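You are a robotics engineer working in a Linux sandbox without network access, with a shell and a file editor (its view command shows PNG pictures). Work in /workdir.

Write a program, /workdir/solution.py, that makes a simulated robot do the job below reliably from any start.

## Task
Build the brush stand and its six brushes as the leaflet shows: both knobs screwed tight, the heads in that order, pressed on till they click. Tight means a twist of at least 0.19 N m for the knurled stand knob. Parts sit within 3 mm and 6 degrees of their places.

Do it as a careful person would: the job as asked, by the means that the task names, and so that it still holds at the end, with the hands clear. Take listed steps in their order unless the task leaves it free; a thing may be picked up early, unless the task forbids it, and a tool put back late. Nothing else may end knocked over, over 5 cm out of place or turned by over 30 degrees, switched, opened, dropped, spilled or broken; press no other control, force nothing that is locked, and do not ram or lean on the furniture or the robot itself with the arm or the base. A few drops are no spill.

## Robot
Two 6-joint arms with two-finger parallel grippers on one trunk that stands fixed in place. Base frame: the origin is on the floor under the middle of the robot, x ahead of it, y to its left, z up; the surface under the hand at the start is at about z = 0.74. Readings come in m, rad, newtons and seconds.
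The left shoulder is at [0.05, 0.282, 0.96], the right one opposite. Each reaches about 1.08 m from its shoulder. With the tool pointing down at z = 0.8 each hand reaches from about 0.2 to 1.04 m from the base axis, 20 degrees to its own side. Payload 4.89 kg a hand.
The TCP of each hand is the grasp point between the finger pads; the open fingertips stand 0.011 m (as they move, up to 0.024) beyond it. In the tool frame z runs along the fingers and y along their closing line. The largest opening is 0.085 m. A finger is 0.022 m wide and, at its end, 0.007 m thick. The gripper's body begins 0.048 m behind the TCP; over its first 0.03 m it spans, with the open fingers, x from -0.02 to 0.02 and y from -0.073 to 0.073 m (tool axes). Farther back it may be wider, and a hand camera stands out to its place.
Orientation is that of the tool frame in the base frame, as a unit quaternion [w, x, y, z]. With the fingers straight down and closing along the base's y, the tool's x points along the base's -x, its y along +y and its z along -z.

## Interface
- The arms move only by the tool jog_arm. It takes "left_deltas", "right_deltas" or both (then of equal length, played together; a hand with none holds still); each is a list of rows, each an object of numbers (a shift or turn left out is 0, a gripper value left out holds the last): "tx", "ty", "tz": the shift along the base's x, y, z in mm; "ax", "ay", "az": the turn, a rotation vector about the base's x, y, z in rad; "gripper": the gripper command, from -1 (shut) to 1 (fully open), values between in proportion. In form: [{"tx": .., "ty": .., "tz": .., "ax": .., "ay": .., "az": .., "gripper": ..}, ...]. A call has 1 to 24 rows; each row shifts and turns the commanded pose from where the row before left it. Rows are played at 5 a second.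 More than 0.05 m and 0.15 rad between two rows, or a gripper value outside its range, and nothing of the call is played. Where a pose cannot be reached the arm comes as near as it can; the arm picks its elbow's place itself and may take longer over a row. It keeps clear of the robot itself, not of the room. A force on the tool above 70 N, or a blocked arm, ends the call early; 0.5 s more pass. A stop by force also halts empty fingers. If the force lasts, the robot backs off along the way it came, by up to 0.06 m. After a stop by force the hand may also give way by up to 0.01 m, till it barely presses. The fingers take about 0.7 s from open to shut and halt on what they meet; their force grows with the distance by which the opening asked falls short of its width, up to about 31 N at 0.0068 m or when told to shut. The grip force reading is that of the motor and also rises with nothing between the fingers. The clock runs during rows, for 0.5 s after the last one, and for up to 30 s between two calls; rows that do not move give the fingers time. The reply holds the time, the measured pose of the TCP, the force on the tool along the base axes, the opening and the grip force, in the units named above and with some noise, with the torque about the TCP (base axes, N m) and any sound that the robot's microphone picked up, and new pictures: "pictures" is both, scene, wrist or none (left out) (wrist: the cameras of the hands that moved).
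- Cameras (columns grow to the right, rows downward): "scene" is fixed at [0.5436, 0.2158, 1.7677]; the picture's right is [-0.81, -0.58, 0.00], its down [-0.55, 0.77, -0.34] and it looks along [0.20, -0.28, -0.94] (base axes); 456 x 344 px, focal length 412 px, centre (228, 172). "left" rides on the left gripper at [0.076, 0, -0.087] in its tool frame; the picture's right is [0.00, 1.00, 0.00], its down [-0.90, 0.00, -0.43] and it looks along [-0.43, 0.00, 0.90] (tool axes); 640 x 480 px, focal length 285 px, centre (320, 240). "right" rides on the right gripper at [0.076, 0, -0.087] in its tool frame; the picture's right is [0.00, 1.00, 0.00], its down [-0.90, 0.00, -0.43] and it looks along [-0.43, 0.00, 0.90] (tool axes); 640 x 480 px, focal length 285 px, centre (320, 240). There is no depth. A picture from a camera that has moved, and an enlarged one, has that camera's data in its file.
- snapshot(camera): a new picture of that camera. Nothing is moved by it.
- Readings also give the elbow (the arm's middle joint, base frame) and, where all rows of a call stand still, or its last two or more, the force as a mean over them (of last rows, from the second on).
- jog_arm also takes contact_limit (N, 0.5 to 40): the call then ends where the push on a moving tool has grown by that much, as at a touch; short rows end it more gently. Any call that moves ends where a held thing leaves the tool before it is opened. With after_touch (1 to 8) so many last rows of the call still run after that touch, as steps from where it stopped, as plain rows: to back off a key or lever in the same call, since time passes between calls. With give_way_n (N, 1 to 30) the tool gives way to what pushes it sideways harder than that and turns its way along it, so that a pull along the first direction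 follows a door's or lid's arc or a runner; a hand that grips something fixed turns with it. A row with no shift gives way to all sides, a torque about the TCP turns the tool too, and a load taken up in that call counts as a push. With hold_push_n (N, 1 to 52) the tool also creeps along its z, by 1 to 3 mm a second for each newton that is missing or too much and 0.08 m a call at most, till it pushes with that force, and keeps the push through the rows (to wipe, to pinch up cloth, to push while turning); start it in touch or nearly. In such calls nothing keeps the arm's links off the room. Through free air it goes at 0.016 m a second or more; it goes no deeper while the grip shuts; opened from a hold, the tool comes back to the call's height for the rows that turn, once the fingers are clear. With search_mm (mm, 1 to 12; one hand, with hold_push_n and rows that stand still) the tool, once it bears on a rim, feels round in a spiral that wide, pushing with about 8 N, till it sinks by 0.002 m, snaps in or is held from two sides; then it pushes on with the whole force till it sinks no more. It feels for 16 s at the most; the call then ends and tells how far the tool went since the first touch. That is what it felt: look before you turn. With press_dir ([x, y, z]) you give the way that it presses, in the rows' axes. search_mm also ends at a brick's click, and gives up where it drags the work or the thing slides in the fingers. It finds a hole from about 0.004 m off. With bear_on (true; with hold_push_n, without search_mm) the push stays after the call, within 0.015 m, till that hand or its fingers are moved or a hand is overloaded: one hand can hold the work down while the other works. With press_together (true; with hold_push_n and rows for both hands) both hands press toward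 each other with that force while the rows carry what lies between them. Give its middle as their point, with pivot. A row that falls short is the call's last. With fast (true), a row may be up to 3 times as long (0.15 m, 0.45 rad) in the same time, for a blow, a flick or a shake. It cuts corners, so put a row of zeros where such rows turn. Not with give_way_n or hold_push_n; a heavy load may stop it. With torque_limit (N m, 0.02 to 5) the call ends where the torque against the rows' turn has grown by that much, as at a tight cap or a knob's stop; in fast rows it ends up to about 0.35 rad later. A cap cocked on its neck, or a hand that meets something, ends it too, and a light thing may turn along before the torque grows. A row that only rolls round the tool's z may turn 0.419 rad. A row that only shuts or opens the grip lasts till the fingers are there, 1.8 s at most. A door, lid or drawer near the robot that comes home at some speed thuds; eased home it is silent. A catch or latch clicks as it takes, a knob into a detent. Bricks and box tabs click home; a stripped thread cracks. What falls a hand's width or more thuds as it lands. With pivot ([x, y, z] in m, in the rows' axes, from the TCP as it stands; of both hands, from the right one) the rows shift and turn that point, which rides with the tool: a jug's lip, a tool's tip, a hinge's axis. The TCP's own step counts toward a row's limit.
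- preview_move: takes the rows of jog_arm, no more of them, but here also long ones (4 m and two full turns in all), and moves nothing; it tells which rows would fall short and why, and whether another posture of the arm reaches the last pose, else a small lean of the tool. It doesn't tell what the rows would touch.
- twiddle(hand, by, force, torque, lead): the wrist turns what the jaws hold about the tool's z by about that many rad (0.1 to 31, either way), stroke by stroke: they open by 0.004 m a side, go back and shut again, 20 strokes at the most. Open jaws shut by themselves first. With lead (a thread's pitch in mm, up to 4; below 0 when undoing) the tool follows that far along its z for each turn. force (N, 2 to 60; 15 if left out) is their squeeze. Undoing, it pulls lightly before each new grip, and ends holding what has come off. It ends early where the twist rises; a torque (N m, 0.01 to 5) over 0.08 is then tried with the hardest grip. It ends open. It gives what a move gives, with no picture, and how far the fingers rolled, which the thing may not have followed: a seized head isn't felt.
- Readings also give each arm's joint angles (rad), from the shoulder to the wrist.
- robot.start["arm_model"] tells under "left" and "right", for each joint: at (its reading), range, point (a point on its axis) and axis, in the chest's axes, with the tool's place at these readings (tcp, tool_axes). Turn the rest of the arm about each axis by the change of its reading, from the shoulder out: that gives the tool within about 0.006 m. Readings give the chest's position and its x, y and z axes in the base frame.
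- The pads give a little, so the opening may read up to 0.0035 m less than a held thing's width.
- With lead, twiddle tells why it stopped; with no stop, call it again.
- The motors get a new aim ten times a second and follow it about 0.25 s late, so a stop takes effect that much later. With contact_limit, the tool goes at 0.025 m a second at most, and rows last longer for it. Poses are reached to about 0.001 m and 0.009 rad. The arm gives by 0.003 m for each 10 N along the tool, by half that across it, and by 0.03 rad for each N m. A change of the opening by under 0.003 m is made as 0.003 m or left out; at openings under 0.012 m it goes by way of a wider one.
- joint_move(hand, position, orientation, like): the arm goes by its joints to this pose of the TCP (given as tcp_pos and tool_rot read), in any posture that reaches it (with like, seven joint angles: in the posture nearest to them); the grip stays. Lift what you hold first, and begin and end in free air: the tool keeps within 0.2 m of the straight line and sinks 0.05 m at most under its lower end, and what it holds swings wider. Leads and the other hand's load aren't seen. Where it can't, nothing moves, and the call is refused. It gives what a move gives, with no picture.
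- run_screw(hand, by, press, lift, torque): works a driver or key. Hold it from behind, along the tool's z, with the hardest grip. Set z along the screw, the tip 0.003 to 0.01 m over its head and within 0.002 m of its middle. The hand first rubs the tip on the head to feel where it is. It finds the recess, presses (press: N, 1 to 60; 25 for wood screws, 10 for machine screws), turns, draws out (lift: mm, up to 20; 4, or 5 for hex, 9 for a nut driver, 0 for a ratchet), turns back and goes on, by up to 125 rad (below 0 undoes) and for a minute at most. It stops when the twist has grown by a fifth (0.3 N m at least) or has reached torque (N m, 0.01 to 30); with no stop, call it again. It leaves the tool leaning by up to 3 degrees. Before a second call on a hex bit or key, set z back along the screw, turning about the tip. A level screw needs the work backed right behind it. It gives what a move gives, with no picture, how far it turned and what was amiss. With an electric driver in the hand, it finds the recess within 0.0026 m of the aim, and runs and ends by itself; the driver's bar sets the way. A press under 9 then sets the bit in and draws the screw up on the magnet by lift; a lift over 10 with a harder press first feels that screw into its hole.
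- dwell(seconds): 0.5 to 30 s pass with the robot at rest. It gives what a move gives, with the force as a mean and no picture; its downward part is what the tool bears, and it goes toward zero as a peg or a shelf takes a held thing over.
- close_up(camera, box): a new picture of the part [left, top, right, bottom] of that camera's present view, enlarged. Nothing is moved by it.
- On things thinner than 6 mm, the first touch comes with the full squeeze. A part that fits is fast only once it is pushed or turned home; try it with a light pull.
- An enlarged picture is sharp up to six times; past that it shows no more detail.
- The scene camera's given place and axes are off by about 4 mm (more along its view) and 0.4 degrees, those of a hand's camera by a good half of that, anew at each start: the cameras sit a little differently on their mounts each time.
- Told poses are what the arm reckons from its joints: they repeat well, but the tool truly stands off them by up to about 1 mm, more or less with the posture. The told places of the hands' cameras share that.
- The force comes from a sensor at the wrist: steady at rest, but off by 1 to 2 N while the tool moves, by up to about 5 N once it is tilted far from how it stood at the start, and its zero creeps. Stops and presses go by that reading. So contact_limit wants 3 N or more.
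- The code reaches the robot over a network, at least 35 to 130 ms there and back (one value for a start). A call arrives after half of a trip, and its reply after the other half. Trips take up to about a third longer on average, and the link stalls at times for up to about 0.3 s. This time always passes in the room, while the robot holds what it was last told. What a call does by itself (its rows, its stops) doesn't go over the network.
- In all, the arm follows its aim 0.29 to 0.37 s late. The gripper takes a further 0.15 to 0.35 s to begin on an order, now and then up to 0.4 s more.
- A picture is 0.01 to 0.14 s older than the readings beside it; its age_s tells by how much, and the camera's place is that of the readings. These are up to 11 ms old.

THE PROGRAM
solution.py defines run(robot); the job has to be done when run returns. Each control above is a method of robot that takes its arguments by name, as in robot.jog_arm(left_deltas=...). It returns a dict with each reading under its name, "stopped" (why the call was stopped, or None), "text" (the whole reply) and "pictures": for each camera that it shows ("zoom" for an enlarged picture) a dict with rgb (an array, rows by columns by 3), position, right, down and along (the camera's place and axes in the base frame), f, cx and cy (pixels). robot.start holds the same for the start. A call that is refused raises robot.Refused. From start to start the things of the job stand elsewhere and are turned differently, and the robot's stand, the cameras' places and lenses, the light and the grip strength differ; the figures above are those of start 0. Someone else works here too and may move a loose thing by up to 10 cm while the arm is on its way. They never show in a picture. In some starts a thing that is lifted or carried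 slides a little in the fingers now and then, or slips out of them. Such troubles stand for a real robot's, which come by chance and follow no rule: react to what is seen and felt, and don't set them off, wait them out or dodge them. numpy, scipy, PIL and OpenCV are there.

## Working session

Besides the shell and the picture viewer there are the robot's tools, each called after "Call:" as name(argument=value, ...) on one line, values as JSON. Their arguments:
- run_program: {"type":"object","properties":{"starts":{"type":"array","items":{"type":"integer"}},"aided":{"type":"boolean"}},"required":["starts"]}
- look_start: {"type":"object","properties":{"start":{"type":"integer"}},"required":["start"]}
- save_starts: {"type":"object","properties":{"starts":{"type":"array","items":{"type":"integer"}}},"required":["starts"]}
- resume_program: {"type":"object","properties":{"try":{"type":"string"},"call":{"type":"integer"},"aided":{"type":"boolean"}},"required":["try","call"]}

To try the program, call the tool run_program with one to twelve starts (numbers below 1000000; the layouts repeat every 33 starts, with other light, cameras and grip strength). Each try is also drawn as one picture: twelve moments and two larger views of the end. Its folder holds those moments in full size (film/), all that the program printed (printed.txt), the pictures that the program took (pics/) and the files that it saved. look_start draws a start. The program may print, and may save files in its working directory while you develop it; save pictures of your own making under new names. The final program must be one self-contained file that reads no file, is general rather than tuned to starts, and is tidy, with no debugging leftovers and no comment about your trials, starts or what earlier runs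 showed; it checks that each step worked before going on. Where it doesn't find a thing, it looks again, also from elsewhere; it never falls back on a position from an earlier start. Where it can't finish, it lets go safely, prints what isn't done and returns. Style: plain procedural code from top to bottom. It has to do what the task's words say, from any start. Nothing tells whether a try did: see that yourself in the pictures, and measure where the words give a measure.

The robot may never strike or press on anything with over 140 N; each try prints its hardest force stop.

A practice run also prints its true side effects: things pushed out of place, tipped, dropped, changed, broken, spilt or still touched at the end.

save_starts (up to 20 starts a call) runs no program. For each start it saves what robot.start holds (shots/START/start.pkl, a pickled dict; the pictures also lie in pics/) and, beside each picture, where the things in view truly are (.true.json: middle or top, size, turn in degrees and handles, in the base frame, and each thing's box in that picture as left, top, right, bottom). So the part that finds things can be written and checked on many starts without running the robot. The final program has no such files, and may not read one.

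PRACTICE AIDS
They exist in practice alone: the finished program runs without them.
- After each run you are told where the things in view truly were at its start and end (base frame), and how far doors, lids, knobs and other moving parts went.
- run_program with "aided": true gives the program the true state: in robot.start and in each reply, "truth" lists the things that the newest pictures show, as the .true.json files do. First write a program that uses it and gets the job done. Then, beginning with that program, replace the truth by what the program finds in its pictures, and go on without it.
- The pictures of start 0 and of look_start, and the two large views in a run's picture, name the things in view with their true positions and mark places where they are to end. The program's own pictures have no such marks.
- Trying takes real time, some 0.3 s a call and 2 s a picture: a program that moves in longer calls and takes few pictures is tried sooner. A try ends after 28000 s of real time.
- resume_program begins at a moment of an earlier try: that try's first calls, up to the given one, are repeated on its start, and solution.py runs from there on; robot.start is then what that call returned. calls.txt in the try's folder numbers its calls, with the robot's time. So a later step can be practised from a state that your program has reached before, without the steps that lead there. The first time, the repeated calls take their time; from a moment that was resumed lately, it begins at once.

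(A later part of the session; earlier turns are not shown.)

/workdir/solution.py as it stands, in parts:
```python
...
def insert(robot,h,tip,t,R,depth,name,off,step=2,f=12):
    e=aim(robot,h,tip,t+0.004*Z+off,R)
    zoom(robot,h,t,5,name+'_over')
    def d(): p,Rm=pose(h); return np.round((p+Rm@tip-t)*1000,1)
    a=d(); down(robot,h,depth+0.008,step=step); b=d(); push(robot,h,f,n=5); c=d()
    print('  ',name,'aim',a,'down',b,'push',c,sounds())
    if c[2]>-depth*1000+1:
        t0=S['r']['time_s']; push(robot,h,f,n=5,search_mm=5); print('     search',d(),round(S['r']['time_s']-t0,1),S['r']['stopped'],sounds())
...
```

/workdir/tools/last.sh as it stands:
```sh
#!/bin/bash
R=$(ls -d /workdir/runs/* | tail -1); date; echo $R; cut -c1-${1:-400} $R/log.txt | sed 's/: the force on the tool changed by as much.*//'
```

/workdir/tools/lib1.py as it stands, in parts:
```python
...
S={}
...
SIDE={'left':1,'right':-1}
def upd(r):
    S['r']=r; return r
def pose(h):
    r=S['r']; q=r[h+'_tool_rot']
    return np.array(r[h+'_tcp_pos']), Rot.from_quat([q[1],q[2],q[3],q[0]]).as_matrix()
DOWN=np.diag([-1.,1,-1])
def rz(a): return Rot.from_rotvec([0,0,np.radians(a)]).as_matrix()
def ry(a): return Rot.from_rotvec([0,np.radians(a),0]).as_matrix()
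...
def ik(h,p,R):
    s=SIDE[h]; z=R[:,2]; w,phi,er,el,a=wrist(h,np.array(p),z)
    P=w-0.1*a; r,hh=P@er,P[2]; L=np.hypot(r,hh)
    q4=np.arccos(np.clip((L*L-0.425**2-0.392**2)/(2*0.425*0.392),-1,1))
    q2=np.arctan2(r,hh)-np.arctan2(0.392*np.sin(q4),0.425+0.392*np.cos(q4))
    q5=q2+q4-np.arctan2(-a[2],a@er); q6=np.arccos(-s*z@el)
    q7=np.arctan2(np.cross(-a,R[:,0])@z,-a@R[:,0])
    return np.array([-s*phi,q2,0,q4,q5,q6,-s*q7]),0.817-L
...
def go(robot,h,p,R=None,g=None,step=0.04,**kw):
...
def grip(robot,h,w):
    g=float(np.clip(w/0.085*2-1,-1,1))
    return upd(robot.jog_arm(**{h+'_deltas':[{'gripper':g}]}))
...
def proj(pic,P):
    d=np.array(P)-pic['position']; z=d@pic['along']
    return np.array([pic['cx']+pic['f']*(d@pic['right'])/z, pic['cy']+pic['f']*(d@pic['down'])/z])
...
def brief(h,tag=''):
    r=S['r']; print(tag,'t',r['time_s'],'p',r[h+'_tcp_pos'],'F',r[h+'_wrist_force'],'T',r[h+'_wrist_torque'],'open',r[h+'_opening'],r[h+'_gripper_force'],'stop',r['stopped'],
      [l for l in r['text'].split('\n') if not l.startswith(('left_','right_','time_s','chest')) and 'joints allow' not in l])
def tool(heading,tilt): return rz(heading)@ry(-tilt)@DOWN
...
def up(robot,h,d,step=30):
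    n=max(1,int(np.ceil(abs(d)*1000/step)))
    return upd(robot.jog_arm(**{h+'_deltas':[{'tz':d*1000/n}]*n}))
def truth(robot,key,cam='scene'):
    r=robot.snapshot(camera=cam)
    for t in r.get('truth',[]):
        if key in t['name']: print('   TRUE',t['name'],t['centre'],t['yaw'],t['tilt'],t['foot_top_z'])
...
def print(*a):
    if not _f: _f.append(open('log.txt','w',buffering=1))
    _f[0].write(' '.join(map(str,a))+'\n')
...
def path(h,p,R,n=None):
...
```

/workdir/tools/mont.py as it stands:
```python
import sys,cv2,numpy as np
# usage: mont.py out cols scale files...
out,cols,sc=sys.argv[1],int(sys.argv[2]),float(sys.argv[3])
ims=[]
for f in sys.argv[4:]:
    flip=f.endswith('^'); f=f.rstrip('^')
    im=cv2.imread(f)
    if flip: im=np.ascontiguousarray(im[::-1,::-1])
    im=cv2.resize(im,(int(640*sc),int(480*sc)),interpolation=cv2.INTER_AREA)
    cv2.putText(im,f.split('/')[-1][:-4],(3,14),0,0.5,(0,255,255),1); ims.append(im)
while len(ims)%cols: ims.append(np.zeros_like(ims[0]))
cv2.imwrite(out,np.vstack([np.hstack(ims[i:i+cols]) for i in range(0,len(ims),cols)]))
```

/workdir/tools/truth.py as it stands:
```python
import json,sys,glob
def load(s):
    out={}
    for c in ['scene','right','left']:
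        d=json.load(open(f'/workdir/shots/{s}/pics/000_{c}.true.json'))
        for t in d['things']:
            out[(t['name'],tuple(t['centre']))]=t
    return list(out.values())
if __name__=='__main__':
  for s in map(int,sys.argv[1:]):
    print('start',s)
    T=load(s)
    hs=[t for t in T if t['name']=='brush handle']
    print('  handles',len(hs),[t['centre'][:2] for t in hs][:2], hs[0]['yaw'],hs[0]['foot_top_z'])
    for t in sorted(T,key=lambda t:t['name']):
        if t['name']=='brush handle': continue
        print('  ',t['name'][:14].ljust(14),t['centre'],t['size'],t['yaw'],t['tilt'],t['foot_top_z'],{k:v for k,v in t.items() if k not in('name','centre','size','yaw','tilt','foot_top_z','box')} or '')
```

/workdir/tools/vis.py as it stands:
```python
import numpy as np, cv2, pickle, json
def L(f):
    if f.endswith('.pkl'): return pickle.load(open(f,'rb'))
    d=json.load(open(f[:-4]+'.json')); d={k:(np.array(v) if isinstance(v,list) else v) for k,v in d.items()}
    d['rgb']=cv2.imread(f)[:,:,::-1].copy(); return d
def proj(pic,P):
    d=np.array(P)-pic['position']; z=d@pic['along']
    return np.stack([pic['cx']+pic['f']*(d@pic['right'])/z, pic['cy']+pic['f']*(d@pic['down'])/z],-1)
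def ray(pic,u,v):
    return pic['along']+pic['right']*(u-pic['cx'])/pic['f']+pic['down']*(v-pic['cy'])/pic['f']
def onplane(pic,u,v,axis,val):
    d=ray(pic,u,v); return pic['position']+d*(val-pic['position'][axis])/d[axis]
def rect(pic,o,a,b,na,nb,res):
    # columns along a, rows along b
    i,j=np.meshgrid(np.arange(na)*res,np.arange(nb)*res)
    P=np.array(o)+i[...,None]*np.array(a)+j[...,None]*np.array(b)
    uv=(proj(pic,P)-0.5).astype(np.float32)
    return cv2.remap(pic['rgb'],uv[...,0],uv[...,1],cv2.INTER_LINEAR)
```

```bash
cd /workdir; for s in 2 3 4 6 8 10 11 12; do echo "== $s"; python3 - <<E
import re
out=[]
for l in open('runs/018_start$s/log.txt'):
    l=l.rstrip()
    m=re.match(r'\s+(\S+) slip (\[.*\]|None) (\S+) open (\S+) (\S+)',l)
    if m:
        v=[float(x) for x in m[2].strip('[]').split()] if m[2]!='None' else [0]
        if max(map(abs,v))>1 or m[3] not in('0','None','1') or m[1]=='post0_a': print(' SLIP',m[1],v,m[3],m[4],m[5])
        continue
    if l.startswith('[('): continue
    l=re.sub(r'\s+',' ',l).replace('[ ','[').replace(' ]',']')
    m=re.match(r' (\S+) aim (\[.*?\]) down (\[.*?\]) push (\[.*?\]) (.*)',l)
    if m: print(' ',m[1],m[2].rsplit(' ',1)[0]+']',m[3].split()[-1][:-1],m[4].split()[-1][:-1],m[5] if m[5]!='[]' else '')
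    else: print(l[:260])
E
done
```

```text
== 2
 SLIP post0_a [0.0, 1.0, 0.0] 0 0.016 31.7
  post0 [-0.3 1.6] -0.9 -10.2 
  post1 [-1. 2.4] 0.1 -0. 
 search [0.7 0.4 -9.6] 5.3 stopped in row 5 (right hand): it sank and bears again, or is held from two sides; the commanded pose is now the measured one ['the right tool went since the first touch: [0.0004, -0.0022, -0.01]', 'stopped in row 5 (right hand): it 
 SLIP rail_a [5.0, 0.0, -50.0] 0 0.0 25.3
 SLIP rail_b [105.0, 0.0, -85.0] 0 0.0 25.4
  rail [0. -0.7] -21.8 -33.2 
 yaw [0.3768 3.1411 -0.3615]
  h0 [0.4 0.2] -63.2 -63.3 
  h1 [-0.4 -0.5] -62.8 -62.9 
  h2 [-0.2 -1.2] -63.3 -63.4 
  h3 [1. 1.5] -53.9 -63.3 
  h4 [1.8 0.1] -53.2 -63.1 
  h5 [-0.6 2.9] -53.2 -53.3 
 search [1. -0.3 -63.] 5.3 stopped in row 5 (left hand): it sank and bears again, or is held from two sides; the commanded pose is now the measured one ['the left tool went since the first touch: [0.0008, -0.0019, -0.01]', 'stopped in row 5 (left hand): it san
== 3
 SLIP post0_a [0.0, -0.0, 0.0] 0 0.016 34.8
  post0 [1.6 0.6] 0. -0.1 
 search [-0.8 0.8 -10.1] 3.6 stopped in row 5 (right hand): it sank and bears again, or is held from two sides; the commanded pose is now the measured one ['the right tool went since the first touch: [-0.0014, -0.0007, -0.0096]', 'stopped in row 5 (right hand)
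  post1 [0.5 2.3] -0.3 -0.4 
 search [0.1 -0.2 -10.1] 6.9 stopped in row 5 (right hand): it sank and bears again, or is held from two sides; the commanded pose is now the measured one ['the right tool went since the first touch: [-0.0002, -0.0022, -0.0099]', 'stopped in row 5 (right hand)
  rail [0.5 -1.1] -17.9 -18. 
 yaw [2.1901 1.3293 0.4838]
  h0 [0.4 -0.1] -63.3 -63.4 
  h1 [0.8 0.2] -63.2 -63.3 
  h2 [-1.5 0.1] -62.9 -63. 
  h3 [-1.3 0.5] -62.8 -62.9 
  h4 [0.7 1.7] -63. -63.2 
  h5 [-0.2 -2.5] -52.9 -53. 
 search [-0. 0.3 -62.6] 6.8 stopped in row 5 (left hand): it sank and bears again, or is held from two sides; the commanded pose is now the measured one ['the left tool went since the first touch: [-0.0022, 0.0035, -0.0101]', 'stopped in row 5 (left hand): it 
== 4
 SLIP post0_a [0.0, -0.0, -0.0] 0 0.016 43.6
  post0 [1.5 -0.3] -0. -0.3 
 search [-0.2 -0.2 -10.3] 3.9 stopped in row 5 (right hand): it sank and bears again, or is held from two sides; the commanded pose is now the measured one ['the right tool went since the first touch: [-0.0018, -0.0003, -0.0098]', 'stopped in row 5 (right hand
  post1 [-2.4 0.] -0.2 -0.3 
 search [-0.3 0.1 -9.8] 4.7 stopped in row 5 (right hand): it sank and bears again, or is held from two sides; the commanded pose is now the measured one ['the right tool went since the first touch: [0.0019, 0.0004, -0.01]', 'stopped in row 5 (right hand): it 
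  rail [1.4 -0.3] -8.9 -9. 
 search [-1.3 4.3 -7.9] 17.0 None ['the right tool went since the first touch: [-0.0028, 0.0047, 0.0009]']
 yaw [2.1901 -3.7436 -10.395]
  h0 [0.3 -0.3] -62.6 -62.7 
  h1 [-0. -0.4] -62.8 -62.9 
  h2 [-0.8 1.1] -60.9 -61.1 
 search [0. -1.8 -62.8] 17.0 None ['the left tool went since the first touch: [-0.0042, -0.0047, -0.002]']
  h3 [0.2 -1.6] -54.3 -60.8 
 search [-3. -0.2 -63.2] 17.5 None ['the left tool went since the first touch: [-0.004, 0.0021, -0.0005]']
  h4 [1.3 2.1] -52.9 -53.1 
 search [-0.2 0. -63.1] 3.9 stopped in row 5 (left hand): it sank and bears again, or is held from two sides; the commanded pose is now the measured one ['the left tool went since the first touch: [-0.0017, 0.0013, -0.0098]', 'stopped in row 5 (left hand): it 
  h5 [1.6 -2.] -53. -53. 
 search [0. 0.2 -63.] 6.7 stopped in row 5 (left hand): it sank and bears again, or is held from two sides; the commanded pose is now the measured one ['the left tool went since the first touch: [-0.002, 0.0041, -0.0099]', 'stopped in row 5 (left hand): it san
== 6
 SLIP post0_a [0.0, -0.0, 0.0] 0 0.0158 30.6
  post0 [-1.5 -0.5] -0.1 -0.3 
 search [0.8 0.4 -10.2] 4.7 stopped in row 5 (right hand): it sank and bears again, or is held from two sides; the commanded pose is now the measured one ['the right tool went since the first touch: [0.0016, 0.0, -0.0099]', 'stopped in row 5 (right hand): it s
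  post1 [-1.2 2.5] 0.1 -0. 
 search [0. -0.5 -9.8] 4.9 stopped in row 5 (right hand): it sank and bears again, or is held from two sides; the commanded pose is now the measured one ['the right tool went since the first touch: [0.0009, -0.0027, -0.0099]', 'stopped in row 5 (right hand): i
 SLIP rail_a [1.0, 0.0, -90.0] 0 0.0 22.1
 SLIP rail_b [106.0, -0.0, -85.0] 0 0.0 22.6
  rail [-0.9 1.2] -22. -26.5 
 yaw [-1.435 3.9846 1.4503]
  h0 [-0.8 0.2] -62.9 -63.1 
  h1 [0.2 -0.2] -62.8 -62.9 
 SLIP h2_b [0.0, 2.0, -0.0] 0 0.0139 30.4
  h2 [-1.9 -0.7] -62.8 -62.9 
  h3 [-1.1 -1.2] -63.6 -63.7 
  h4 [-1.2 1.6] -53.2 -53.3 
 search [0.8 -1. -63.3] 5.4 stopped in row 5 (left hand): it sank and bears again, or is held from two sides; the commanded pose is now the measured one ['the left tool went since the first touch: [-0.0003, -0.0019, -0.0101]', 'stopped in row 5 (left hand): it
  h5 [-1.5 -2.3] -63.1 -63.2 
== 8
 SLIP post0_a [-0.0, 0.0, 0.0] 0 0.016 28.9
  post0 [-0.8 1.7] -9.8 -9.9 
  post1 [2. 0.1] -0.2 -0.3 
 search [-0.3 0. -9.9] 7.3 stopped in row 5 (right hand): it sank and bears again, or is held from two sides; the commanded pose is now the measured one ['the right tool went since the first touch: [-0.0021, -0.0007, -0.0097]', 'stopped in row 5 (right hand): 
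  rail [-0.7 1.1] -9.2 -9.2 
 search [1.3 6.4 -8.5] 16.8 None ['the right tool went since the first touch: [0.0017, 0.0052, 0.0004]']
 yaw [6.1735 0.7228 6.2804]
  h0 [0.3 -0.1] 4.7 4.5 
 search [-2.6 7. -53.] 19.2 stopped in row 5 (left hand): it sank and bears again, or is held from two sides; the commanded pose is now the measured one ['the left tool went since the first touch: [0.003, 0.0057, -0.0575]', 'stopped in row 5 (left hand): it sa
  h1 [-0. -0.5] -63.2 -63.3 
  h2 [-0.3 0.7] -63.5 -63.5 
  h3 [-1.4 0.9] -63.1 -63.2 
  h4 [-1.9 1.7] -63.2 -63.4 
  h5 [2.2 1.8] -53. -53.1 
 search [-1.3 -1.2 -63.3] 6.4 stopped in row 5 (left hand): it sank and bears again, or is held from two sides; the commanded pose is now the measured one ['the left tool went since the first touch: [-0.0036, 0.0013, -0.01]', 'stopped in row 5 (left hand): it 
== 10
 SLIP post0_a [-0.0, -0.0, 1.0] 0 0.016 28.7
  post0 [1.3 -0.6] -0.9 -10.3 
  post1 [0.6 2.1] 0. -0.2 
 search [0.1 0.2 -10.] 5.6 stopped in row 5 (right hand): it sank and bears again, or is held from two sides; the commanded pose is now the measured one ['the right tool went since the first touch: [-0.001, -0.0025, -0.01]', 'stopped in row 5 (right hand): it 
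  rail [0.7 -0.5] -8.9 -9. 
 search [0.4 0.9 -18.2] 7.7 stopped in row 5 (right hand): it sank and bears again, or is held from two sides; the commanded pose is now the measured one ['the right tool went since the first touch: [-0.0015, 0.0026, -0.0088]', 'stopped in row 5 (right hand): 
 yaw [-20.6445 -7.2497 3.3806]
  h0 [-0.1 0.5] -62.9 -63. 
  h1 [-0.5 0.6] -63. -63.1 
  h2 [0.6 0.9] -63.2 -63.4 
  h3 [-0.8 -2.] -53.2 -53.3 
 search [1.3 2.3 -54.7] 17.0 None ['the left tool went since the first touch: [0.0023, 0.0047, -0.0014]']
  h4 [1. -1.5] -53.2 -53.3 
 search [0.4 0.4 -63.3] 6.7 stopped in row 5 (left hand): it sank and bears again, or is held from two sides; the commanded pose is now the measured one ['the left tool went since the first touch: [-0.0019, 0.0041, -0.01]', 'stopped in row 5 (left hand): it sa
  h5 [-1.8 1.2] -53.2 -53.3 
 search [3.5 -0.9 -63.2] 8.3 stopped in row 5 (left hand): it sank and bears again, or is held from two sides; the commanded pose is now the measured one ['the left tool went since the first touch: [0.0026, -0.0023, -0.0104]', 'stopped in row 5 (left hand): it
== 11
 SLIP post0_a [0.0, -0.0, 0.0] 0 0.016 26.4
  post0 [0.2 0.5] -10.1 -10.3 
  post1 [-2.4 -0.2] -0.3 -0.4 
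 search [0.3 0.5 -10.2] 4.7 stopped in row 5 (right hand): it sank and bears again, or is held from two sides; the commanded pose is now the measured one ['the right tool went since the first touch: [0.0019, 0.0001, -0.01]', 'stopped in row 5 (right hand): it 
  rail [-0.3 -0.2] -8.9 -9. 
 search [0.9 -2.5 -17.7] 9.7 stopped in row 5 (right hand): it sank and bears again, or is held from two sides; the commanded pose is now the measured one ['the right tool went since the first touch: [0.0014, -0.0032, -0.0092]', 'stopped in row 5 (right hand):
 yaw [33.4753 0.4836 -1.3286]
  h0 [0.4 0.3] -62.8 -62.9 
  h1 [0.7 0.5] -63. -62.9 
  h2 [1. -1.1] -62.7 -62.8 
  h3 [1.9 0.9] -54.3 -63.1 
  h4 [1.9 1.4] -53.1 -53.2 
 search [-0.9 -0.7 -63.3] 6.0 stopped in row 5 (left hand): it sank and bears again, or is held from two sides; the commanded pose is now the measured one ['the left tool went since the first touch: [-0.002, -0.0005, -0.0099]', 'stopped in row 5 (left hand): i
  h5 [2. -0.5] -52.8 -63.3 
== 12
 SLIP post0_a [-0.0, 1.0, 1.0] 0 0.016 37.8
  post0 [-0.3 1.2] -1.3 -10. 
  post1 [2.4 -1.2] 0. -0.1 
 search [-0.3 0. -9.8] 3.7 stopped in row 5 (right hand): it sank and bears again, or is held from two sides; the commanded pose is now the measured one ['the right tool went since the first touch: [-0.0014, 0.0004, -0.0096]', 'stopped in row 5 (right hand): i
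  rail [0.7 0.5] -18. -18.1 
 yaw [0.3768 0.4836 -1.3288]
  h0 [-0.2 -0.4] -63.3 -63.4 
  h1 [-0.3 0.3] -62.9 -63. 
  h2 [-0. 1.] -62.7 -62.8 
  h3 [-0.6 -0.9] -62.9 -63. 
  h4 [1.5 1.2] -53.9 -60.1 
 search [2.3 1.6 -64.1] 17.6 None ['the left tool went since the first touch: [0.0021, 0.0028, -0.0009]']
  h5 [2.1 -1.5] -53. -53. 
 search [-0.2 0.8 -63.2] 6.6 stopped in row 5 (left hand): it sank and bears again, or is held from two sides; the commanded pose is now the measured one ['the left tool went since the first touch: [-0.0021, 0.0039, -0.0099]', 'stopped in row 5 (left hand): it
```

```bash
cd /workdir
cd runs; python3 ../tools/mont.py ../v/m.png 3 0.7 018_start2/rail_pre.png 018_start2/rail_a.png 018_start3/rail_a.png 018_start6/rail_pre.png 018_start6/rail_a.png 018_start3/rail_l.png; sed -n 36,48p 018_start2/calls.txt; ls 018_start2/film
```

```text
36 52.9 s jog_arm
37 52.9 s snapshot
38 54.5 s jog_arm
39 56.2 s jog_arm
40 57.3 s jog_arm
41 57.4 s close_up
42 59.0 s jog_arm
43 59.1 s close_up
44 59.1 s snapshot
45 60.1 s jog_arm
46 61.0 s jog_arm
47 62.0 s jog_arm
48 62.9 s jog_arm
00_0s.png
01_19s.png
02_33s.png
03_53s.png
04_75s.png
05_86s.png
06_105s.png
07_118s.png
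08_140s.png
09_164s.png
10_183s.png
11_214s.png
```

View /workdir/v/m.png

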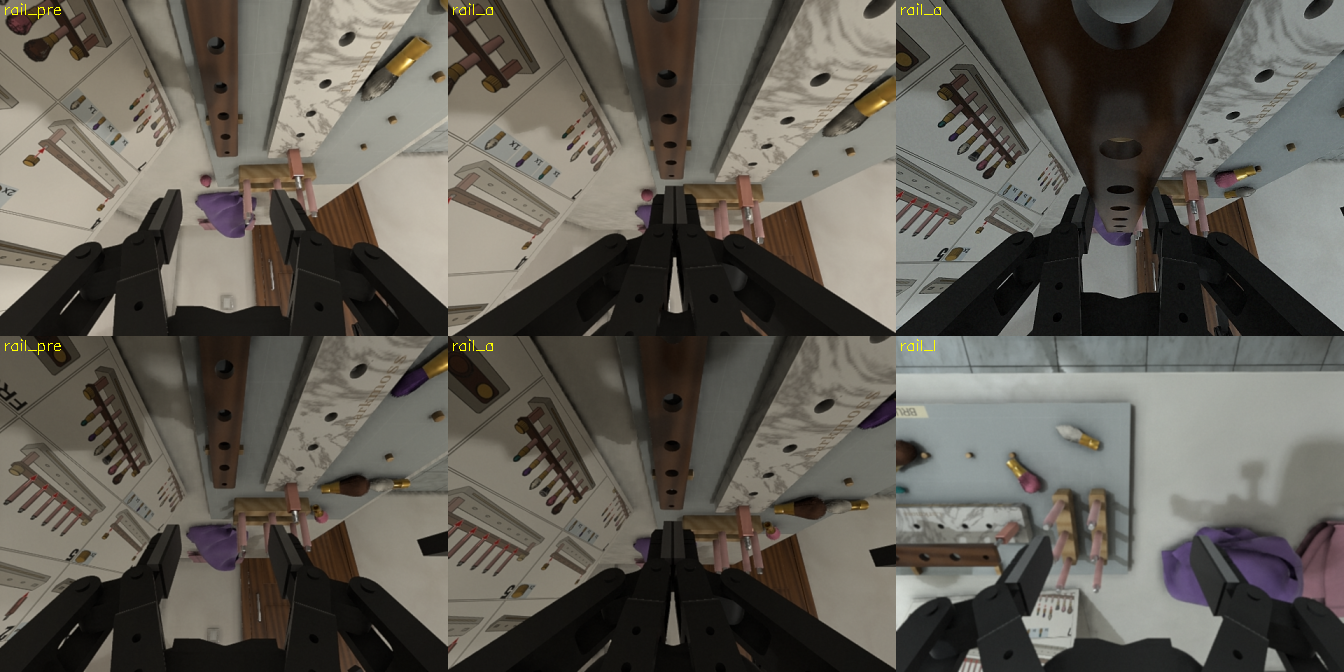

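```bash
cd /workdir; cat > /tmp/t.py <<'E'
def run(robot):
    upd(robot.start); h='right'; brief(h,'gripped'); p,R=pose(h)
    for k in range(3):
        for i in range(6):
            up(robot,h,0.01 if i<3 else 0.03); r=S['r']; print(r['time_s'],r['right_tcp_pos'][2],r['right_opening'],r['right_gripper_force'],r['right_wrist_force'],r['stopped'],[l for l in r['text'].split('\n') if 'heard' in l])
            if r['right_opening']<0.01: break
        truth(robot,'rail','right')
        if r['right_opening']>0.01: go(robot,h,p,R)
        grip(robot,h,0.055); go(robot,h,p,R); grip(robot,h,0); brief(h,'again')
E
cat tools/lib1.py /tmp/t.py > solution.py
```

```text
(no output)
```

Call:
resume_program(try="018_start2", call=39, aided=true)

```text
start 2: the program ran to its end; ended at 73 s after 15 calls; force stops 0; side effects: none; picture: runs/019_start2/film.png
truly, at the start (base frame, m): brush rail middle [0.921, 0.1, 0.772], turned -90.0 degrees; square stand post middle [0.886, -0.152, 0.794], turned -90.0 degrees; square stand post middle [0.886, -0.208, 0.794], turned -90.0 degrees; brush handle middle [0.766, 0.41, 0.81], turned -90.0 degrees; brush handle middle [0.766, 0.35, 0.81], turned -90.0 degrees; brush handle middle [0.826, 0.41, 0.81], turned -90.0 degrees; brush handle middle [0.826, 0.35, 0.81], turned -90.0 degrees; brush handle middle [0.886, 0.41, 0.81], turned -90.0 degrees; brush handle middle [0.886, 0.35, 0.81], turned -90.0 degrees; knurled stand knob middle [0.764, -0.166, 0.767], turned -46.0 degrees; knurled stand knob middle [0.738, 0.057, 0.767], turned 150.0 degrees; powder brush head middle [0.688, -0.227, 0.773], turned -99.0 degrees; blusher brush head middle [0.983, 0.442, 0.752], turned -1.0 degrees; buffing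 brush head middle [0.788, -0.314, 0.752], turned 146.0 degrees; highlighter brush head middle [0.752, 0.124, 0.769], turned -35.0 degrees; blending brush head middle [0.689, -0.112, 0.766], turned 35.0 degrees
truly, at the end (base frame, m): brush rail middle [0.921, 0.1, 0.772], turned -90.0 degrees; square stand post middle [0.816, 0.255, 0.804], turned -90.0 degrees; square stand post middle [0.816, -0.055, 0.804], turned -90.0 degrees; brush handle middle [0.766, 0.41, 0.81], turned -90.0 degrees; brush handle middle [0.766, 0.35, 0.81], turned -90.0 degrees; brush handle middle [0.826, 0.41, 0.81], turned -90.0 degrees; brush handle middle [0.826, 0.35, 0.81], turned -90.0 degrees; brush handle middle [0.886, 0.41, 0.81], turned -90.0 degrees; brush handle middle [0.886, 0.35, 0.81], turned -90.0 degrees; knurled stand knob middle [0.764, -0.166, 0.767], turned -46.0 degrees; knurled stand knob middle [0.738, 0.057, 0.767], turned 150.0 degrees; powder brush head middle [0.688, -0.227, 0.773], turned -100.0 degrees; blusher brush head middle [0.983, 0.442, 0.752], turned -1.0 degrees; highlighter brush head middle [0.752, 0.124, 0.769], turned -35.0 degrees; blending brush head middle [0.689, -0.112, 0.766], turned 35.0 degrees; concealer brush head middle [0.645, 0.143, 0.765], turned 48.0 degrees
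```

```bash
cd /workdir; tools/last.sh 220
```

```text
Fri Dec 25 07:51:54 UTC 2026
/workdir/runs/019_start2
gripped t 56.2 p [0.9166, 0.0883, 0.8222] F [-0.5, 0.6, 0.9] T [-0.15, -0.06, -0.09] open 0.0 26.1 stop None []
57.1 0.8319 0.0 25.7 [-0.2, 1.0, 0.2] None []
   TRUE brush rail [0.921, 0.1, 0.772] -90.0 0 [0.768, 0.776]
again t 61.8 p [0.9168, 0.0882, 0.8224] F [0.1, 0.3, 1.4] T [-0.16, 0.0, -0.05] open 0.0 23.1 stop None []
62.8 0.8319 0.0 22.6 [0.2, 0.3, 0.0] None []
   TRUE brush rail [0.921, 0.1, 0.772] -90.0 0 [0.768, 0.776]
again t 67.3 p [0.9165, 0.0884, 0.8227] F [0.1, 0.3, 1.2] T [-0.14, 0.02, -0.06] open 0.0 22.6 stop None []
68.4 0.8326 0.0 23.1 [-0.5, 0.4, 1.2] None []
   TRUE brush rail [0.921, 0.1, 0.772] -90.0 0 [0.768, 0.776]
again t 73.3 p [0.9169, 0.0884, 0.8224] F [-0.1, 0.9, 0.7] T [-0.15, 0.0, -0.08] open 0.0 25.9 stop None []
```

```bash
cd /workdir; python3 - <<'E'
exec(open('tools/lib1.py').read().split('_f=[]')[0]+'\ndef tool(heading,tilt): return rz(heading)@ry(-tilt)@DOWN')
for y0 in (-0.1,0,0.1):
  for h,hd in (('right',90),('left',-90)):
    for tl in (20,30,40,50):
        R=tool(hd,tl); p=np.array([0.921,y0,0.779])-0.014*R[:,2]; q,m=ik(h,p,R); print(y0,h,tl,q,round(m,3))
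E
sed -n 34,46p runs/018_start6/calls.txt
```

```text
-0.1 right 20 [ 0.1129  1.2253  0.      0.573   1.8394  1.224  -1.4508] 0.033
-0.1 right 30 [ 0.0669  1.2065  0.      0.661   1.906   1.0485 -1.4936] 0.044
-0.1 right 40 [ 0.0249  1.209   0.      0.7199  1.9498  0.8729 -1.5384] 0.052
-0.1 right 50 [-0.0117  1.2293  0.      0.7545  1.9699  0.6982 -1.5891] 0.057
-0.1 left 20 [ 0.3259  1.5147  0.      0.      1.6307  1.2408 -1.2255] -0.039
-0.1 left 30 [ 0.2851  1.5414  0.      0.      1.7023  1.0704 -1.2445] -0.021
-0.1 left 40 [ 0.2472  1.5769  0.      0.      1.7793  0.8979 -1.2526] -0.007
-0.1 left 50 [ 0.2136  1.5412  0.      0.1666  1.9553  0.7248 -1.2453] 0.003
0 right 20 [ 0.2228  1.4424  0.      0.1356  1.6583  1.2307 -1.3342] 0.002
0 right 30 [ 0.179   1.3386  0.      0.4049  1.8459  1.0564 -1.3648] 0.017
0 right 40 [ 0.1386  1.313   0.      0.5282  1.9567  0.8807 -1.3906] 0.028
0 right 50 [ 0.1032  1.3207  0.      0.5985  2.0413  0.7044 -1.411 ] 0.036
0 left 20 [ 0.2228  1.4424  0.      0.1356  1.6583  1.2307 -1.3342] 0.002
0 left 30 [ 0.179   1.3386  0.      0.4049  1.8459  1.0564 -1.3648] 0.017
0 left 40 [ 0.1386  1.313   0.      0.5282  1.9567  0.8807 -1.3906] 0.028
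0 left 50 [ 0.1032  1.3207  0.      0.5985  2.0413  0.7044 -1.411 ] 0.036
0.1 right 20 [ 0.3259  1.5147  0.      0.      1.6307  1.2408 -1.2255] -0.039
0.1 right 30 [ 0.2851  1.5414  0.      0.      1.7023  1.0704 -1.2445] -0.021
0.1 right 40 [ 0.2472  1.5769  0.      0.      1.7793  0.8979 -1.2526] -0.007
0.1 right 50 [ 0.2136  1.5412  0.      0.1666  1.9553  0.7248 -1.2453] 0.003
0.1 left 20 [ 0.1129  1.2253  0.      0.573   1.8394  1.224  -1.4508] 0.033
0.1 left 30 [ 0.0669  1.2065  0.      0.661   1.906   1.0485 -1.4936] 0.044
0.1 left 40 [ 0.0249  1.209   0.      0.7199  1.9498  0.8729 -1.5384] 0.052
0.1 left 50 [-0.0117  1.2293  0.      0.7545  1.9699  0.6982 -1.5891] 0.057
34 44.5 s jog_arm
35 49.4 s jog_arm
36 50.7 s jog_arm
37 52.1 s jog_arm
38 57.2 s jog_arm
39 57.3 s snapshot
40 58.9 s jog_arm
41 60.8 s jog_arm
42 62.1 s jog_arm
43 62.2 s close_up
44 63.7 s jog_arm
45 63.7 s close_up
46 63.8 s snapshot
```

Call:
resume_program(try="018_start6", call=41, aided=true)

```text
start 6: the program ran to its end; ended at 77 s after 16 calls; force stops 0; side effects: none; picture: runs/020_start6/film.png
truly, at the start (base frame, m): brush rail middle [0.921, -0.1, 0.772], turned -90.0 degrees; square stand post middle [0.886, -0.352, 0.794], turned -90.0 degrees; square stand post middle [0.886, -0.408, 0.794], turned -90.0 degrees; brush handle middle [0.766, 0.21, 0.81], turned -90.0 degrees; brush handle middle [0.766, 0.15, 0.81], turned -90.0 degrees; brush handle middle [0.826, 0.21, 0.81], turned -90.0 degrees; brush handle middle [0.826, 0.15, 0.81], turned -90.0 degrees; brush handle middle [0.886, 0.21, 0.81], turned -90.0 degrees; brush handle middle [0.886, 0.15, 0.81], turned -90.0 degrees; knurled stand knob middle [0.643, -0.195, 0.767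], turned 103.0 degrees; knurled stand knob middle [0.737, -0.26, 0.767], turned 62.0 degrees; powder brush head middle [0.719, 0.071, 0.772], turned 89.0 degrees; blusher brush head middle [0.707, 0.196, 0.77], turned 11.0 degrees; buffing brush head middle [0.602, -0.125, 0.761], turned 144.0 degrees; highlighter brush head middle [0.65, 0.069, 0.769], turned -108.0 degrees; blending brush head middle [0.749, -0.114, 0.766], turned -35.0 degrees
truly, at the end (base frame, m): brush rail middle [0.968, -0.099, 0.754], turned -90.0 degrees; square stand post middle [0.816, 0.055, 0.804], turned -90.0 degrees; square stand post middle [0.816, -0.255, 0.804], turned -90.0 degrees; brush handle middle [0.766, 0.21, 0.81], turned -90.0 degrees; brush handle middle [0.766, 0.15, 0.81], turned -90.0 degrees; brush handle middle [0.826, 0.21, 0.81], turned -90.0 degrees; brush handle middle [0.826, 0.15, 0.81], turned -90.0 degrees; brush handle middle [0.886, 0.21, 0.81], turned -90.0 degrees; brush handle middle [0.886, 0.15, 0.81], turned -90.0 degrees; knurled stand knob middle [0.643, -0.195, 0.767], turned 103.0 degrees; knurled stand knob middle [0.737, -0.26, 0.767], turned 62.0 degrees; powder brush head middle [0.719, 0.071, 0.772], turned 89.0 degrees; blusher brush head middle [0.707, 0.196, 0.77], turned 11.0 degrees; buffing brush head middle [0.602, -0.126, 0.761], turned 149.0 degrees; highlighter brush head middle [0.65, 0.069, 0.769], turned -108.0 degrees; blending brush head middle [0.749, -0.114, 0.766], turned -35.0 degrees
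```

```bash
cd /workdir; tools/last.sh 220
```

```text
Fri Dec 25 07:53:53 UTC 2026
/workdir/runs/020_start6
gripped t 60.8 p [0.9209, -0.1093, 0.7899] F [-2.8, -1.6, 3.1] T [-0.14, -0.27, -0.31] open 0.036 30.6 stop None []
61.7 0.8004 0.0353 8.4 [-2.6, -2.0, 2.3] None []
62.5 0.8102 0.0 22.1 [-3.2, -1.3, 3.3] stopped in row 1 (right hand): the held thing left the tool; the commanded pose is now the measured one []
   TRUE brush rail [0.935, -0.1, 0.772] -91.0 0 [0.768, 0.776]
again t 66.4 p [0.9216, -0.1114, 0.8014] F [-4.6, -4.5, 24.8] T [-0.09, -0.14, -0.17] open 0.0 20.9 stop None []
67.3 0.8017 0.0 21.2 [-1.6, -3.0, 7.9] None []
   TRUE brush rail [0.939, -0.098, 0.772] -90.0 0 [0.768, 0.776]
again t 71.8 p [0.9199, -0.108, 0.7874] F [-2.4, -1.8, 3.9] T [-0.2, -0.24, -0.26] open 0.0 22.0 stop None []
72.7 0.7977 0.0 21.9 [-2.2, -1.4, 3.4] None []
   TRUE brush rail [0.968, -0.099, 0.754] -90.0 38 [0.74, 0.768]
again t 77.2 p [0.921, -0.1098, 0.7903] F [-2.5, -1.5, 3.1] T [-0.16, -0.23, -0.27] open 0.0 22.7 stop None []
```

```bash
cd /workdir; cat > /tmp/t.py <<'E'
def run(robot):
    upd(robot.start); h='right'; p,R=pose(h); p=p-0.005*Z
    for k in range(3):
        go(robot,h,p,R); grip(robot,h,0); brief(h,'gripped')
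        for i in range(9):
            up(robot,h,0.005 if i<6 else 0.02); r=S['r']; print(r['time_s'],r['right_tcp_pos'][2],r['right_opening'],r['right_gripper_force'],r['right_wrist_force'],r['stopped'],[l for l in r['text'].split('\n') if 'heard' in l])
            if r['right_opening']<0.01: break
        r=robot.snapshot(camera='right'); t=[t for t in r['truth'] if 'rail' in t['name']][0]; print(t)
        if S['r']['right_opening']>0.01: go(robot,h,p,R)
        else: p[0]=t['centre'][0]
        grip(robot,h,0.06)
E
cat tools/lib1.py /tmp/t.py > solution.py
```

```text
(no output)
```

Call:
resume_program(try="018_start6", call=40, aided=true)

```text
start 6: the program ran to its end; ended at 100 s after 42 calls; force stops 0; side effects: none; picture: runs/021_start6/film.png
truly, at the start (base frame, m): brush rail middle [0.921, -0.1, 0.772], turned -90.0 degrees; square stand post middle [0.886, -0.352, 0.794], turned -90.0 degrees; square stand post middle [0.886, -0.408, 0.794], turned -90.0 degrees; brush handle middle [0.766, 0.21, 0.81], turned -90.0 degrees; brush handle middle [0.766, 0.15, 0.81], turned -90.0 degrees; brush handle middle [0.826, 0.21, 0.81], turned -90.0 degrees; brush handle middle [0.826, 0.15, 0.81], turned -90.0 degrees; brush handle middle [0.886, 0.21, 0.81], turned -90.0 degrees; brush handle middle [0.886, 0.15, 0.81], turned -90.0 degrees; knurled stand knob middle [0.643, -0.195, 0.767], turned 103.0 degrees; knurled stand knob middle [0.737, -0.26, 0.767], turned 62.0 degrees; powder brush head middle [0.719, 0.071, 0.772], turned 89.0 degrees; blusher brush head middle [0.707, 0.196, 0.77], turned 11.0 degrees; buffing brush head middle [0.602, -0.125, 0.761], turned 144.0 degrees; highlighter brush head middle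 [0.65, 0.069, 0.769], turned -108.0 degrees; blending brush head middle [0.749, -0.114, 0.766], turned -35.0 degrees
truly, at the end (base frame, m): brush rail middle [0.92, -0.1, 0.772], turned -90.0 degrees; square stand post middle [0.816, 0.055, 0.804], turned -90.0 degrees; square stand post middle [0.816, -0.255, 0.804], turned -90.0 degrees; brush handle middle [0.766, 0.21, 0.81], turned -90.0 degrees; brush handle middle [0.766, 0.15, 0.81], turned -90.0 degrees; brush handle middle [0.826, 0.21, 0.81], turned -90.0 degrees; brush handle middle [0.826, 0.15, 0.81], turned -90.0 degrees; brush handle middle [0.886, 0.21, 0.81], turned -90.0 degrees; brush handle middle [0.886, 0.15, 0.81], turned -90.0 degrees; knurled stand knob middle [0.643, -0.195, 0.767], turned 103.0 degrees; knurled stand knob middle [0.737, -0.26, 0.767], turned 62.0 degrees; powder brush head middle [0.719, 0.071, 0.772], turned 89.0 degrees; blusher brush head middle [0.707, 0.196, 0.77], turned 11.0 degrees; buffing brush head middle [0.602, -0.126, 0.761], turned 149.0 degrees; highlighter brush head middle [0.65, 0.069, 0.769], turned -108.0 degrees; blending brush head middle [0.749, -0.114, 0.766], turned -35.0 degrees
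```

```bash
cd /workdir; tools/last.sh 220
```

```text
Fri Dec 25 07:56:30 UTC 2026
/workdir/runs/021_start6
gripped t 61.7 p [0.9213, -0.1094, 0.7849] F [-2.8, -1.5, 2.9] T [-0.08, -0.27, -0.3] open 0.036 29.9 stop None []
62.6 0.79 0.036 30.8 [-2.9, -1.2, 3.1] None []
63.5 0.7951 0.036 30.4 [-2.6, -1.6, 2.9] None []
64.4 0.8 0.036 30.3 [-2.8, -1.0, 2.5] None []
65.2 0.8047 0.036 30.1 [-2.3, -1.6, 2.2] None []
66.1 0.8101 0.036 29.9 [-2.5, -1.9, 2.5] None []
67.0 0.815 0.036 30.6 [-2.4, -1.5, 3.0] None []
67.9 0.835 0.036 29.8 [-1.9, -1.7, 2.8] None []
68.8 0.8548 0.036 29.9 [-2.0, -1.1, 2.4] None []
69.6 0.8744 0.036 31.0 [-2.4, -1.4, 2.8] None []
{'name': 'brush rail', 'centre': [0.921, -0.099, 0.852], 'size': [0.34, 0.036, 0.008], 'yaw': -90.0, 'tilt': 0, 'foot_top_z': [0.848, 0.856]}
gripped t 76.1 p [0.9215, -0.1096, 0.7829] F [-3.3, -3.7, 12.3] T [0.05, -0.09, -0.14] open 0.036 30.2 stop None []
77.0 0.7832 0.036 30.5 [-2.2, -2.3, 2.8] None []
77.8 0.788 0.036 30.2 [-2.5, -1.3, 3.1] None []
78.7 0.7929 0.036 30.3 [-2.0, -1.5, 2.1] None []
79.6 0.798 0.036 30.5 [-2.3, -1.7, 2.6] None []
80.5 0.8026 0.036 30.3 [-2.8, -2.0, 1.9] None []
81.4 0.8077 0.036 30.8 [-2.2, -1.9, 1.9] None []
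82.2 0.8276 0.036 30.0 [-2.5, -0.9, 2.4] None []
83.1 0.8486 0.036 29.6 [-2.8, -2.0, 2.1] None []
84.0 0.8679 0.036 30.6 [-2.9, -1.4, 2.2] None []
{'name': 'brush rail', 'centre': [0.921, -0.1, 0.857], 'size': [0.34, 0.036, 0.008], 'yaw': -90.0, 'tilt': 0, 'foot_top_z': [0.853, 0.862]}
gripped t 89.4 p [0.9216, -0.1091, 0.785] F [-2.9, -1.6, 2.9] T [-0.16, -0.26, -0.29] open 0.036 31.2 stop None []
90.3 0.7903 0.036 30.7 [-2.6, -1.2, 1.9] None []
91.2 0.7952 0.036 30.6 [-2.3, -2.2, 2.6] None []
92.1 0.8004 0.036 31.6 [-3.0, -1.4, 2.7] None []
92.9 0.8055 0.036 30.6 [-2.6, -1.5, 1.8] None []
93.8 0.8101 0.036 30.3 [-2.4, -1.8, 2.6] None []
94.7 0.8153 0.036 30.6 [-2.4, -1.9, 1.9] None []
95.6 0.8347 0.036 31.0 [-2.5, -1.2, 1.9] None []
96.5 0.8549 0.036 30.8 [-2.2, -1.4, 2.2] None []
97.3 0.875 0.036 31.0 [-2.7, -1.7, 2.1] None []
{'name': 'brush rail', 'centre': [0.921, -0.1, 0.862], 'size': [0.34, 0.036, 0.008], 'yaw': -90.0, 'tilt': 0, 'foot_top_z': [0.857, 0.867]}
```

```bash
cd /workdir
cd runs; python3 ../tools/mont.py ../v/m.png 3 0.7 018_start3/post0_pre.png^ 018_start3/post0_b.png^ 018_start3/post1_over.png^ 018_start3/h0_pre.png^ 018_start3/h3_b.png^ 018_start3/h3_over.png^
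```

```text
(no output)
```

View /workdir/v/m.png

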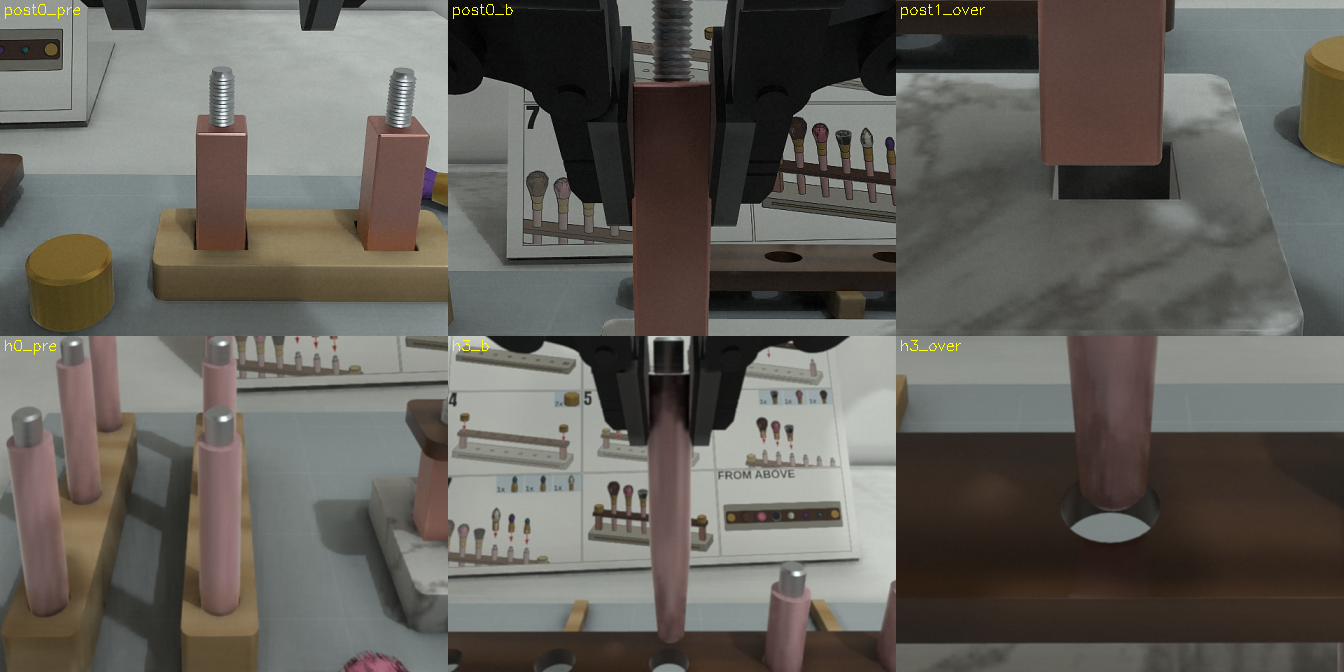

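```bash
cd /workdir; cat > /tmp/a.py <<'E'
import sys; sys.path.insert(0,'tools')
from vis import *
from truth import load
np.set_printoptions(precision=0,suppress=True,linewidth=150)
for s in (5,7,13,22,30,1):
    y0=[t for t in load(s) if 'rail' in t['name']][0]['centre'][1]
    for h in 'lr':
        row=[]
        for v in ('A','Az','B','C','Cz','D'):
            pic=L(f'runs/013_start{s}/{v[0]}{h}{v[1:]}.pkl')
            P=np.array([[x,y0+y,0.778] for x in np.linspace(0.785,0.805,5) for y in np.linspace(0.03,0.14,20)*(1 if h=='l' else -1)])
            u=proj(pic,P).astype(int); ok=(u[:,0]>0)&(u[:,0]<640)&(u[:,1]>0)&(u[:,1]<480)
            row.append(np.percentile(pic['rgb'][u[ok,1],u[ok,0]],70,axis=0) if ok.sum()>10 else None)
        pic=L(f'runs/013_start{s}/A{h}.pkl'); P=np.array([[x,y0+y,0.758] for x in np.linspace(0.63,0.76,15) for y in np.linspace(0.03,0.34,20)*(1 if h=='l' else -1)])
        u=proj(pic,P).astype(int); ok=(u[:,0]>0)&(u[:,0]<640)&(u[:,1]>0)&(u[:,1]<480)
        print(s,h,*row,'mat',np.median(pic['rgb'][u[ok,1],u[ok,0]],axis=0))
exec(open('tools/lib1.py').read().split('_f=[]')[0]+'\ndef tool(heading,tilt): return rz(heading)@ry(-tilt)@DOWN')
for s in range(33):
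    for t in load(s):
        if 'head' in t['name'] or 'knob' in t['name']:
            c=np.array(t['centre']); h='left' if c[1]>0 else 'right'; hd=np.degrees(np.arctan2(c[1]-0.42*SIDE[h],c[0]-0.06))
            for tl in range(0,60,5):
                R=tool(hd,tl); q,m=ik(h,c-[0,0,0.005]-0.024*R[:,2],R)
                if m>0.008: break
            if tl>0: print(s,t['name'][:8],t['centre'],t['tilt'],'needs',tl)
E
python3 /tmp/a.py
```

```text
5 l [234. 220. 195.] [216. 203. 180.] [213. 200. 177.] [227. 214. 190.] [199. 188. 166.] [194. 182. 162.] mat [177. 173. 157.]
5 r [201. 200. 182.] [193. 192. 175.] [196. 195. 177.] [186. 185. 168.] [217. 215. 195.] [185. 183. 167.] mat [160. 166. 155.]
7 l [191. 179. 164.] [159. 149. 137.] [161. 152. 140.] [177. 167. 153.] [168. 159. 146.] [165. 155. 143.] mat [140. 136. 128.]
7 r [199. 194. 175.] [184. 179. 162.] [169. 164. 148.] [156. 150. 134.] [168. 163. 145.] [167. 163. 146.] mat [156. 158. 144.]
13 l [206. 172. 143.] [188. 158. 131.] [192. 160. 133.] [199. 167. 140.] [175. 146. 122.] [191. 160. 134.] mat [152. 133. 112.]
13 r [176. 169. 154.] [175. 168. 153.] [172. 166. 150.] [162. 156. 139.] [156. 150. 134.] [155. 148. 133.] mat [128. 128. 117.]
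22 l [164. 151. 136.] [184. 168. 153.] [169. 155. 141.] [164. 151. 137.] [162. 148. 134.] [167. 153. 139.] mat [123. 117. 108.]
22 r [125. 119. 108.] [127. 121. 109.] [143. 138. 129.] [106. 101.  92.] [118. 113. 103.] [127. 123. 113.] mat [104. 102.  96.]
30 l [205. 202. 189.] [177. 174. 163.] [193. 190. 178.] [183. 180. 169.] [193. 190. 178.] [189. 186. 175.] mat [159. 162. 156.]
30 r [148. 141. 126.] [156. 150. 136.] [180. 174. 163.] [138. 132. 120.] [163. 157. 142.] [161. 155. 144.] mat [125. 123. 116.]
1 l [255. 255. 255.] [255. 255. 255.] [255. 255. 255.] [255. 255. 255.] [255. 255. 255.] [255. 255. 255.] mat [255. 255. 255.]
1 r [172. 171. 164.] [173. 172. 165.] [168. 167. 161.] [155. 154. 147.] [167. 166. 159.] [157. 156. 150.] mat [133. 137. 135.]
2 blusher  [0.983, 0.442, 0.752] 83 needs 5
5 knurled  [0.994, -0.195, 0.749] 180 needs 10
15 blusher  [0.983, 0.181, 0.752] 83 needs 10
26 blusher  [1.011, 0.391, 0.752] 81 needs 10
```

```bash
cd /workdir; python3 tools/mont.py v/m.png 4 0.55 runs/013_start1/{Al,Ar,Alz}.png runs/013_start5/Al.png runs/013_start13/{Al,Ar}.png runs/013_start22/{Al,Ar}.png runs/013_start30/{Al,Ar,Cl,Dr}.png
```

```text
(no output)
```

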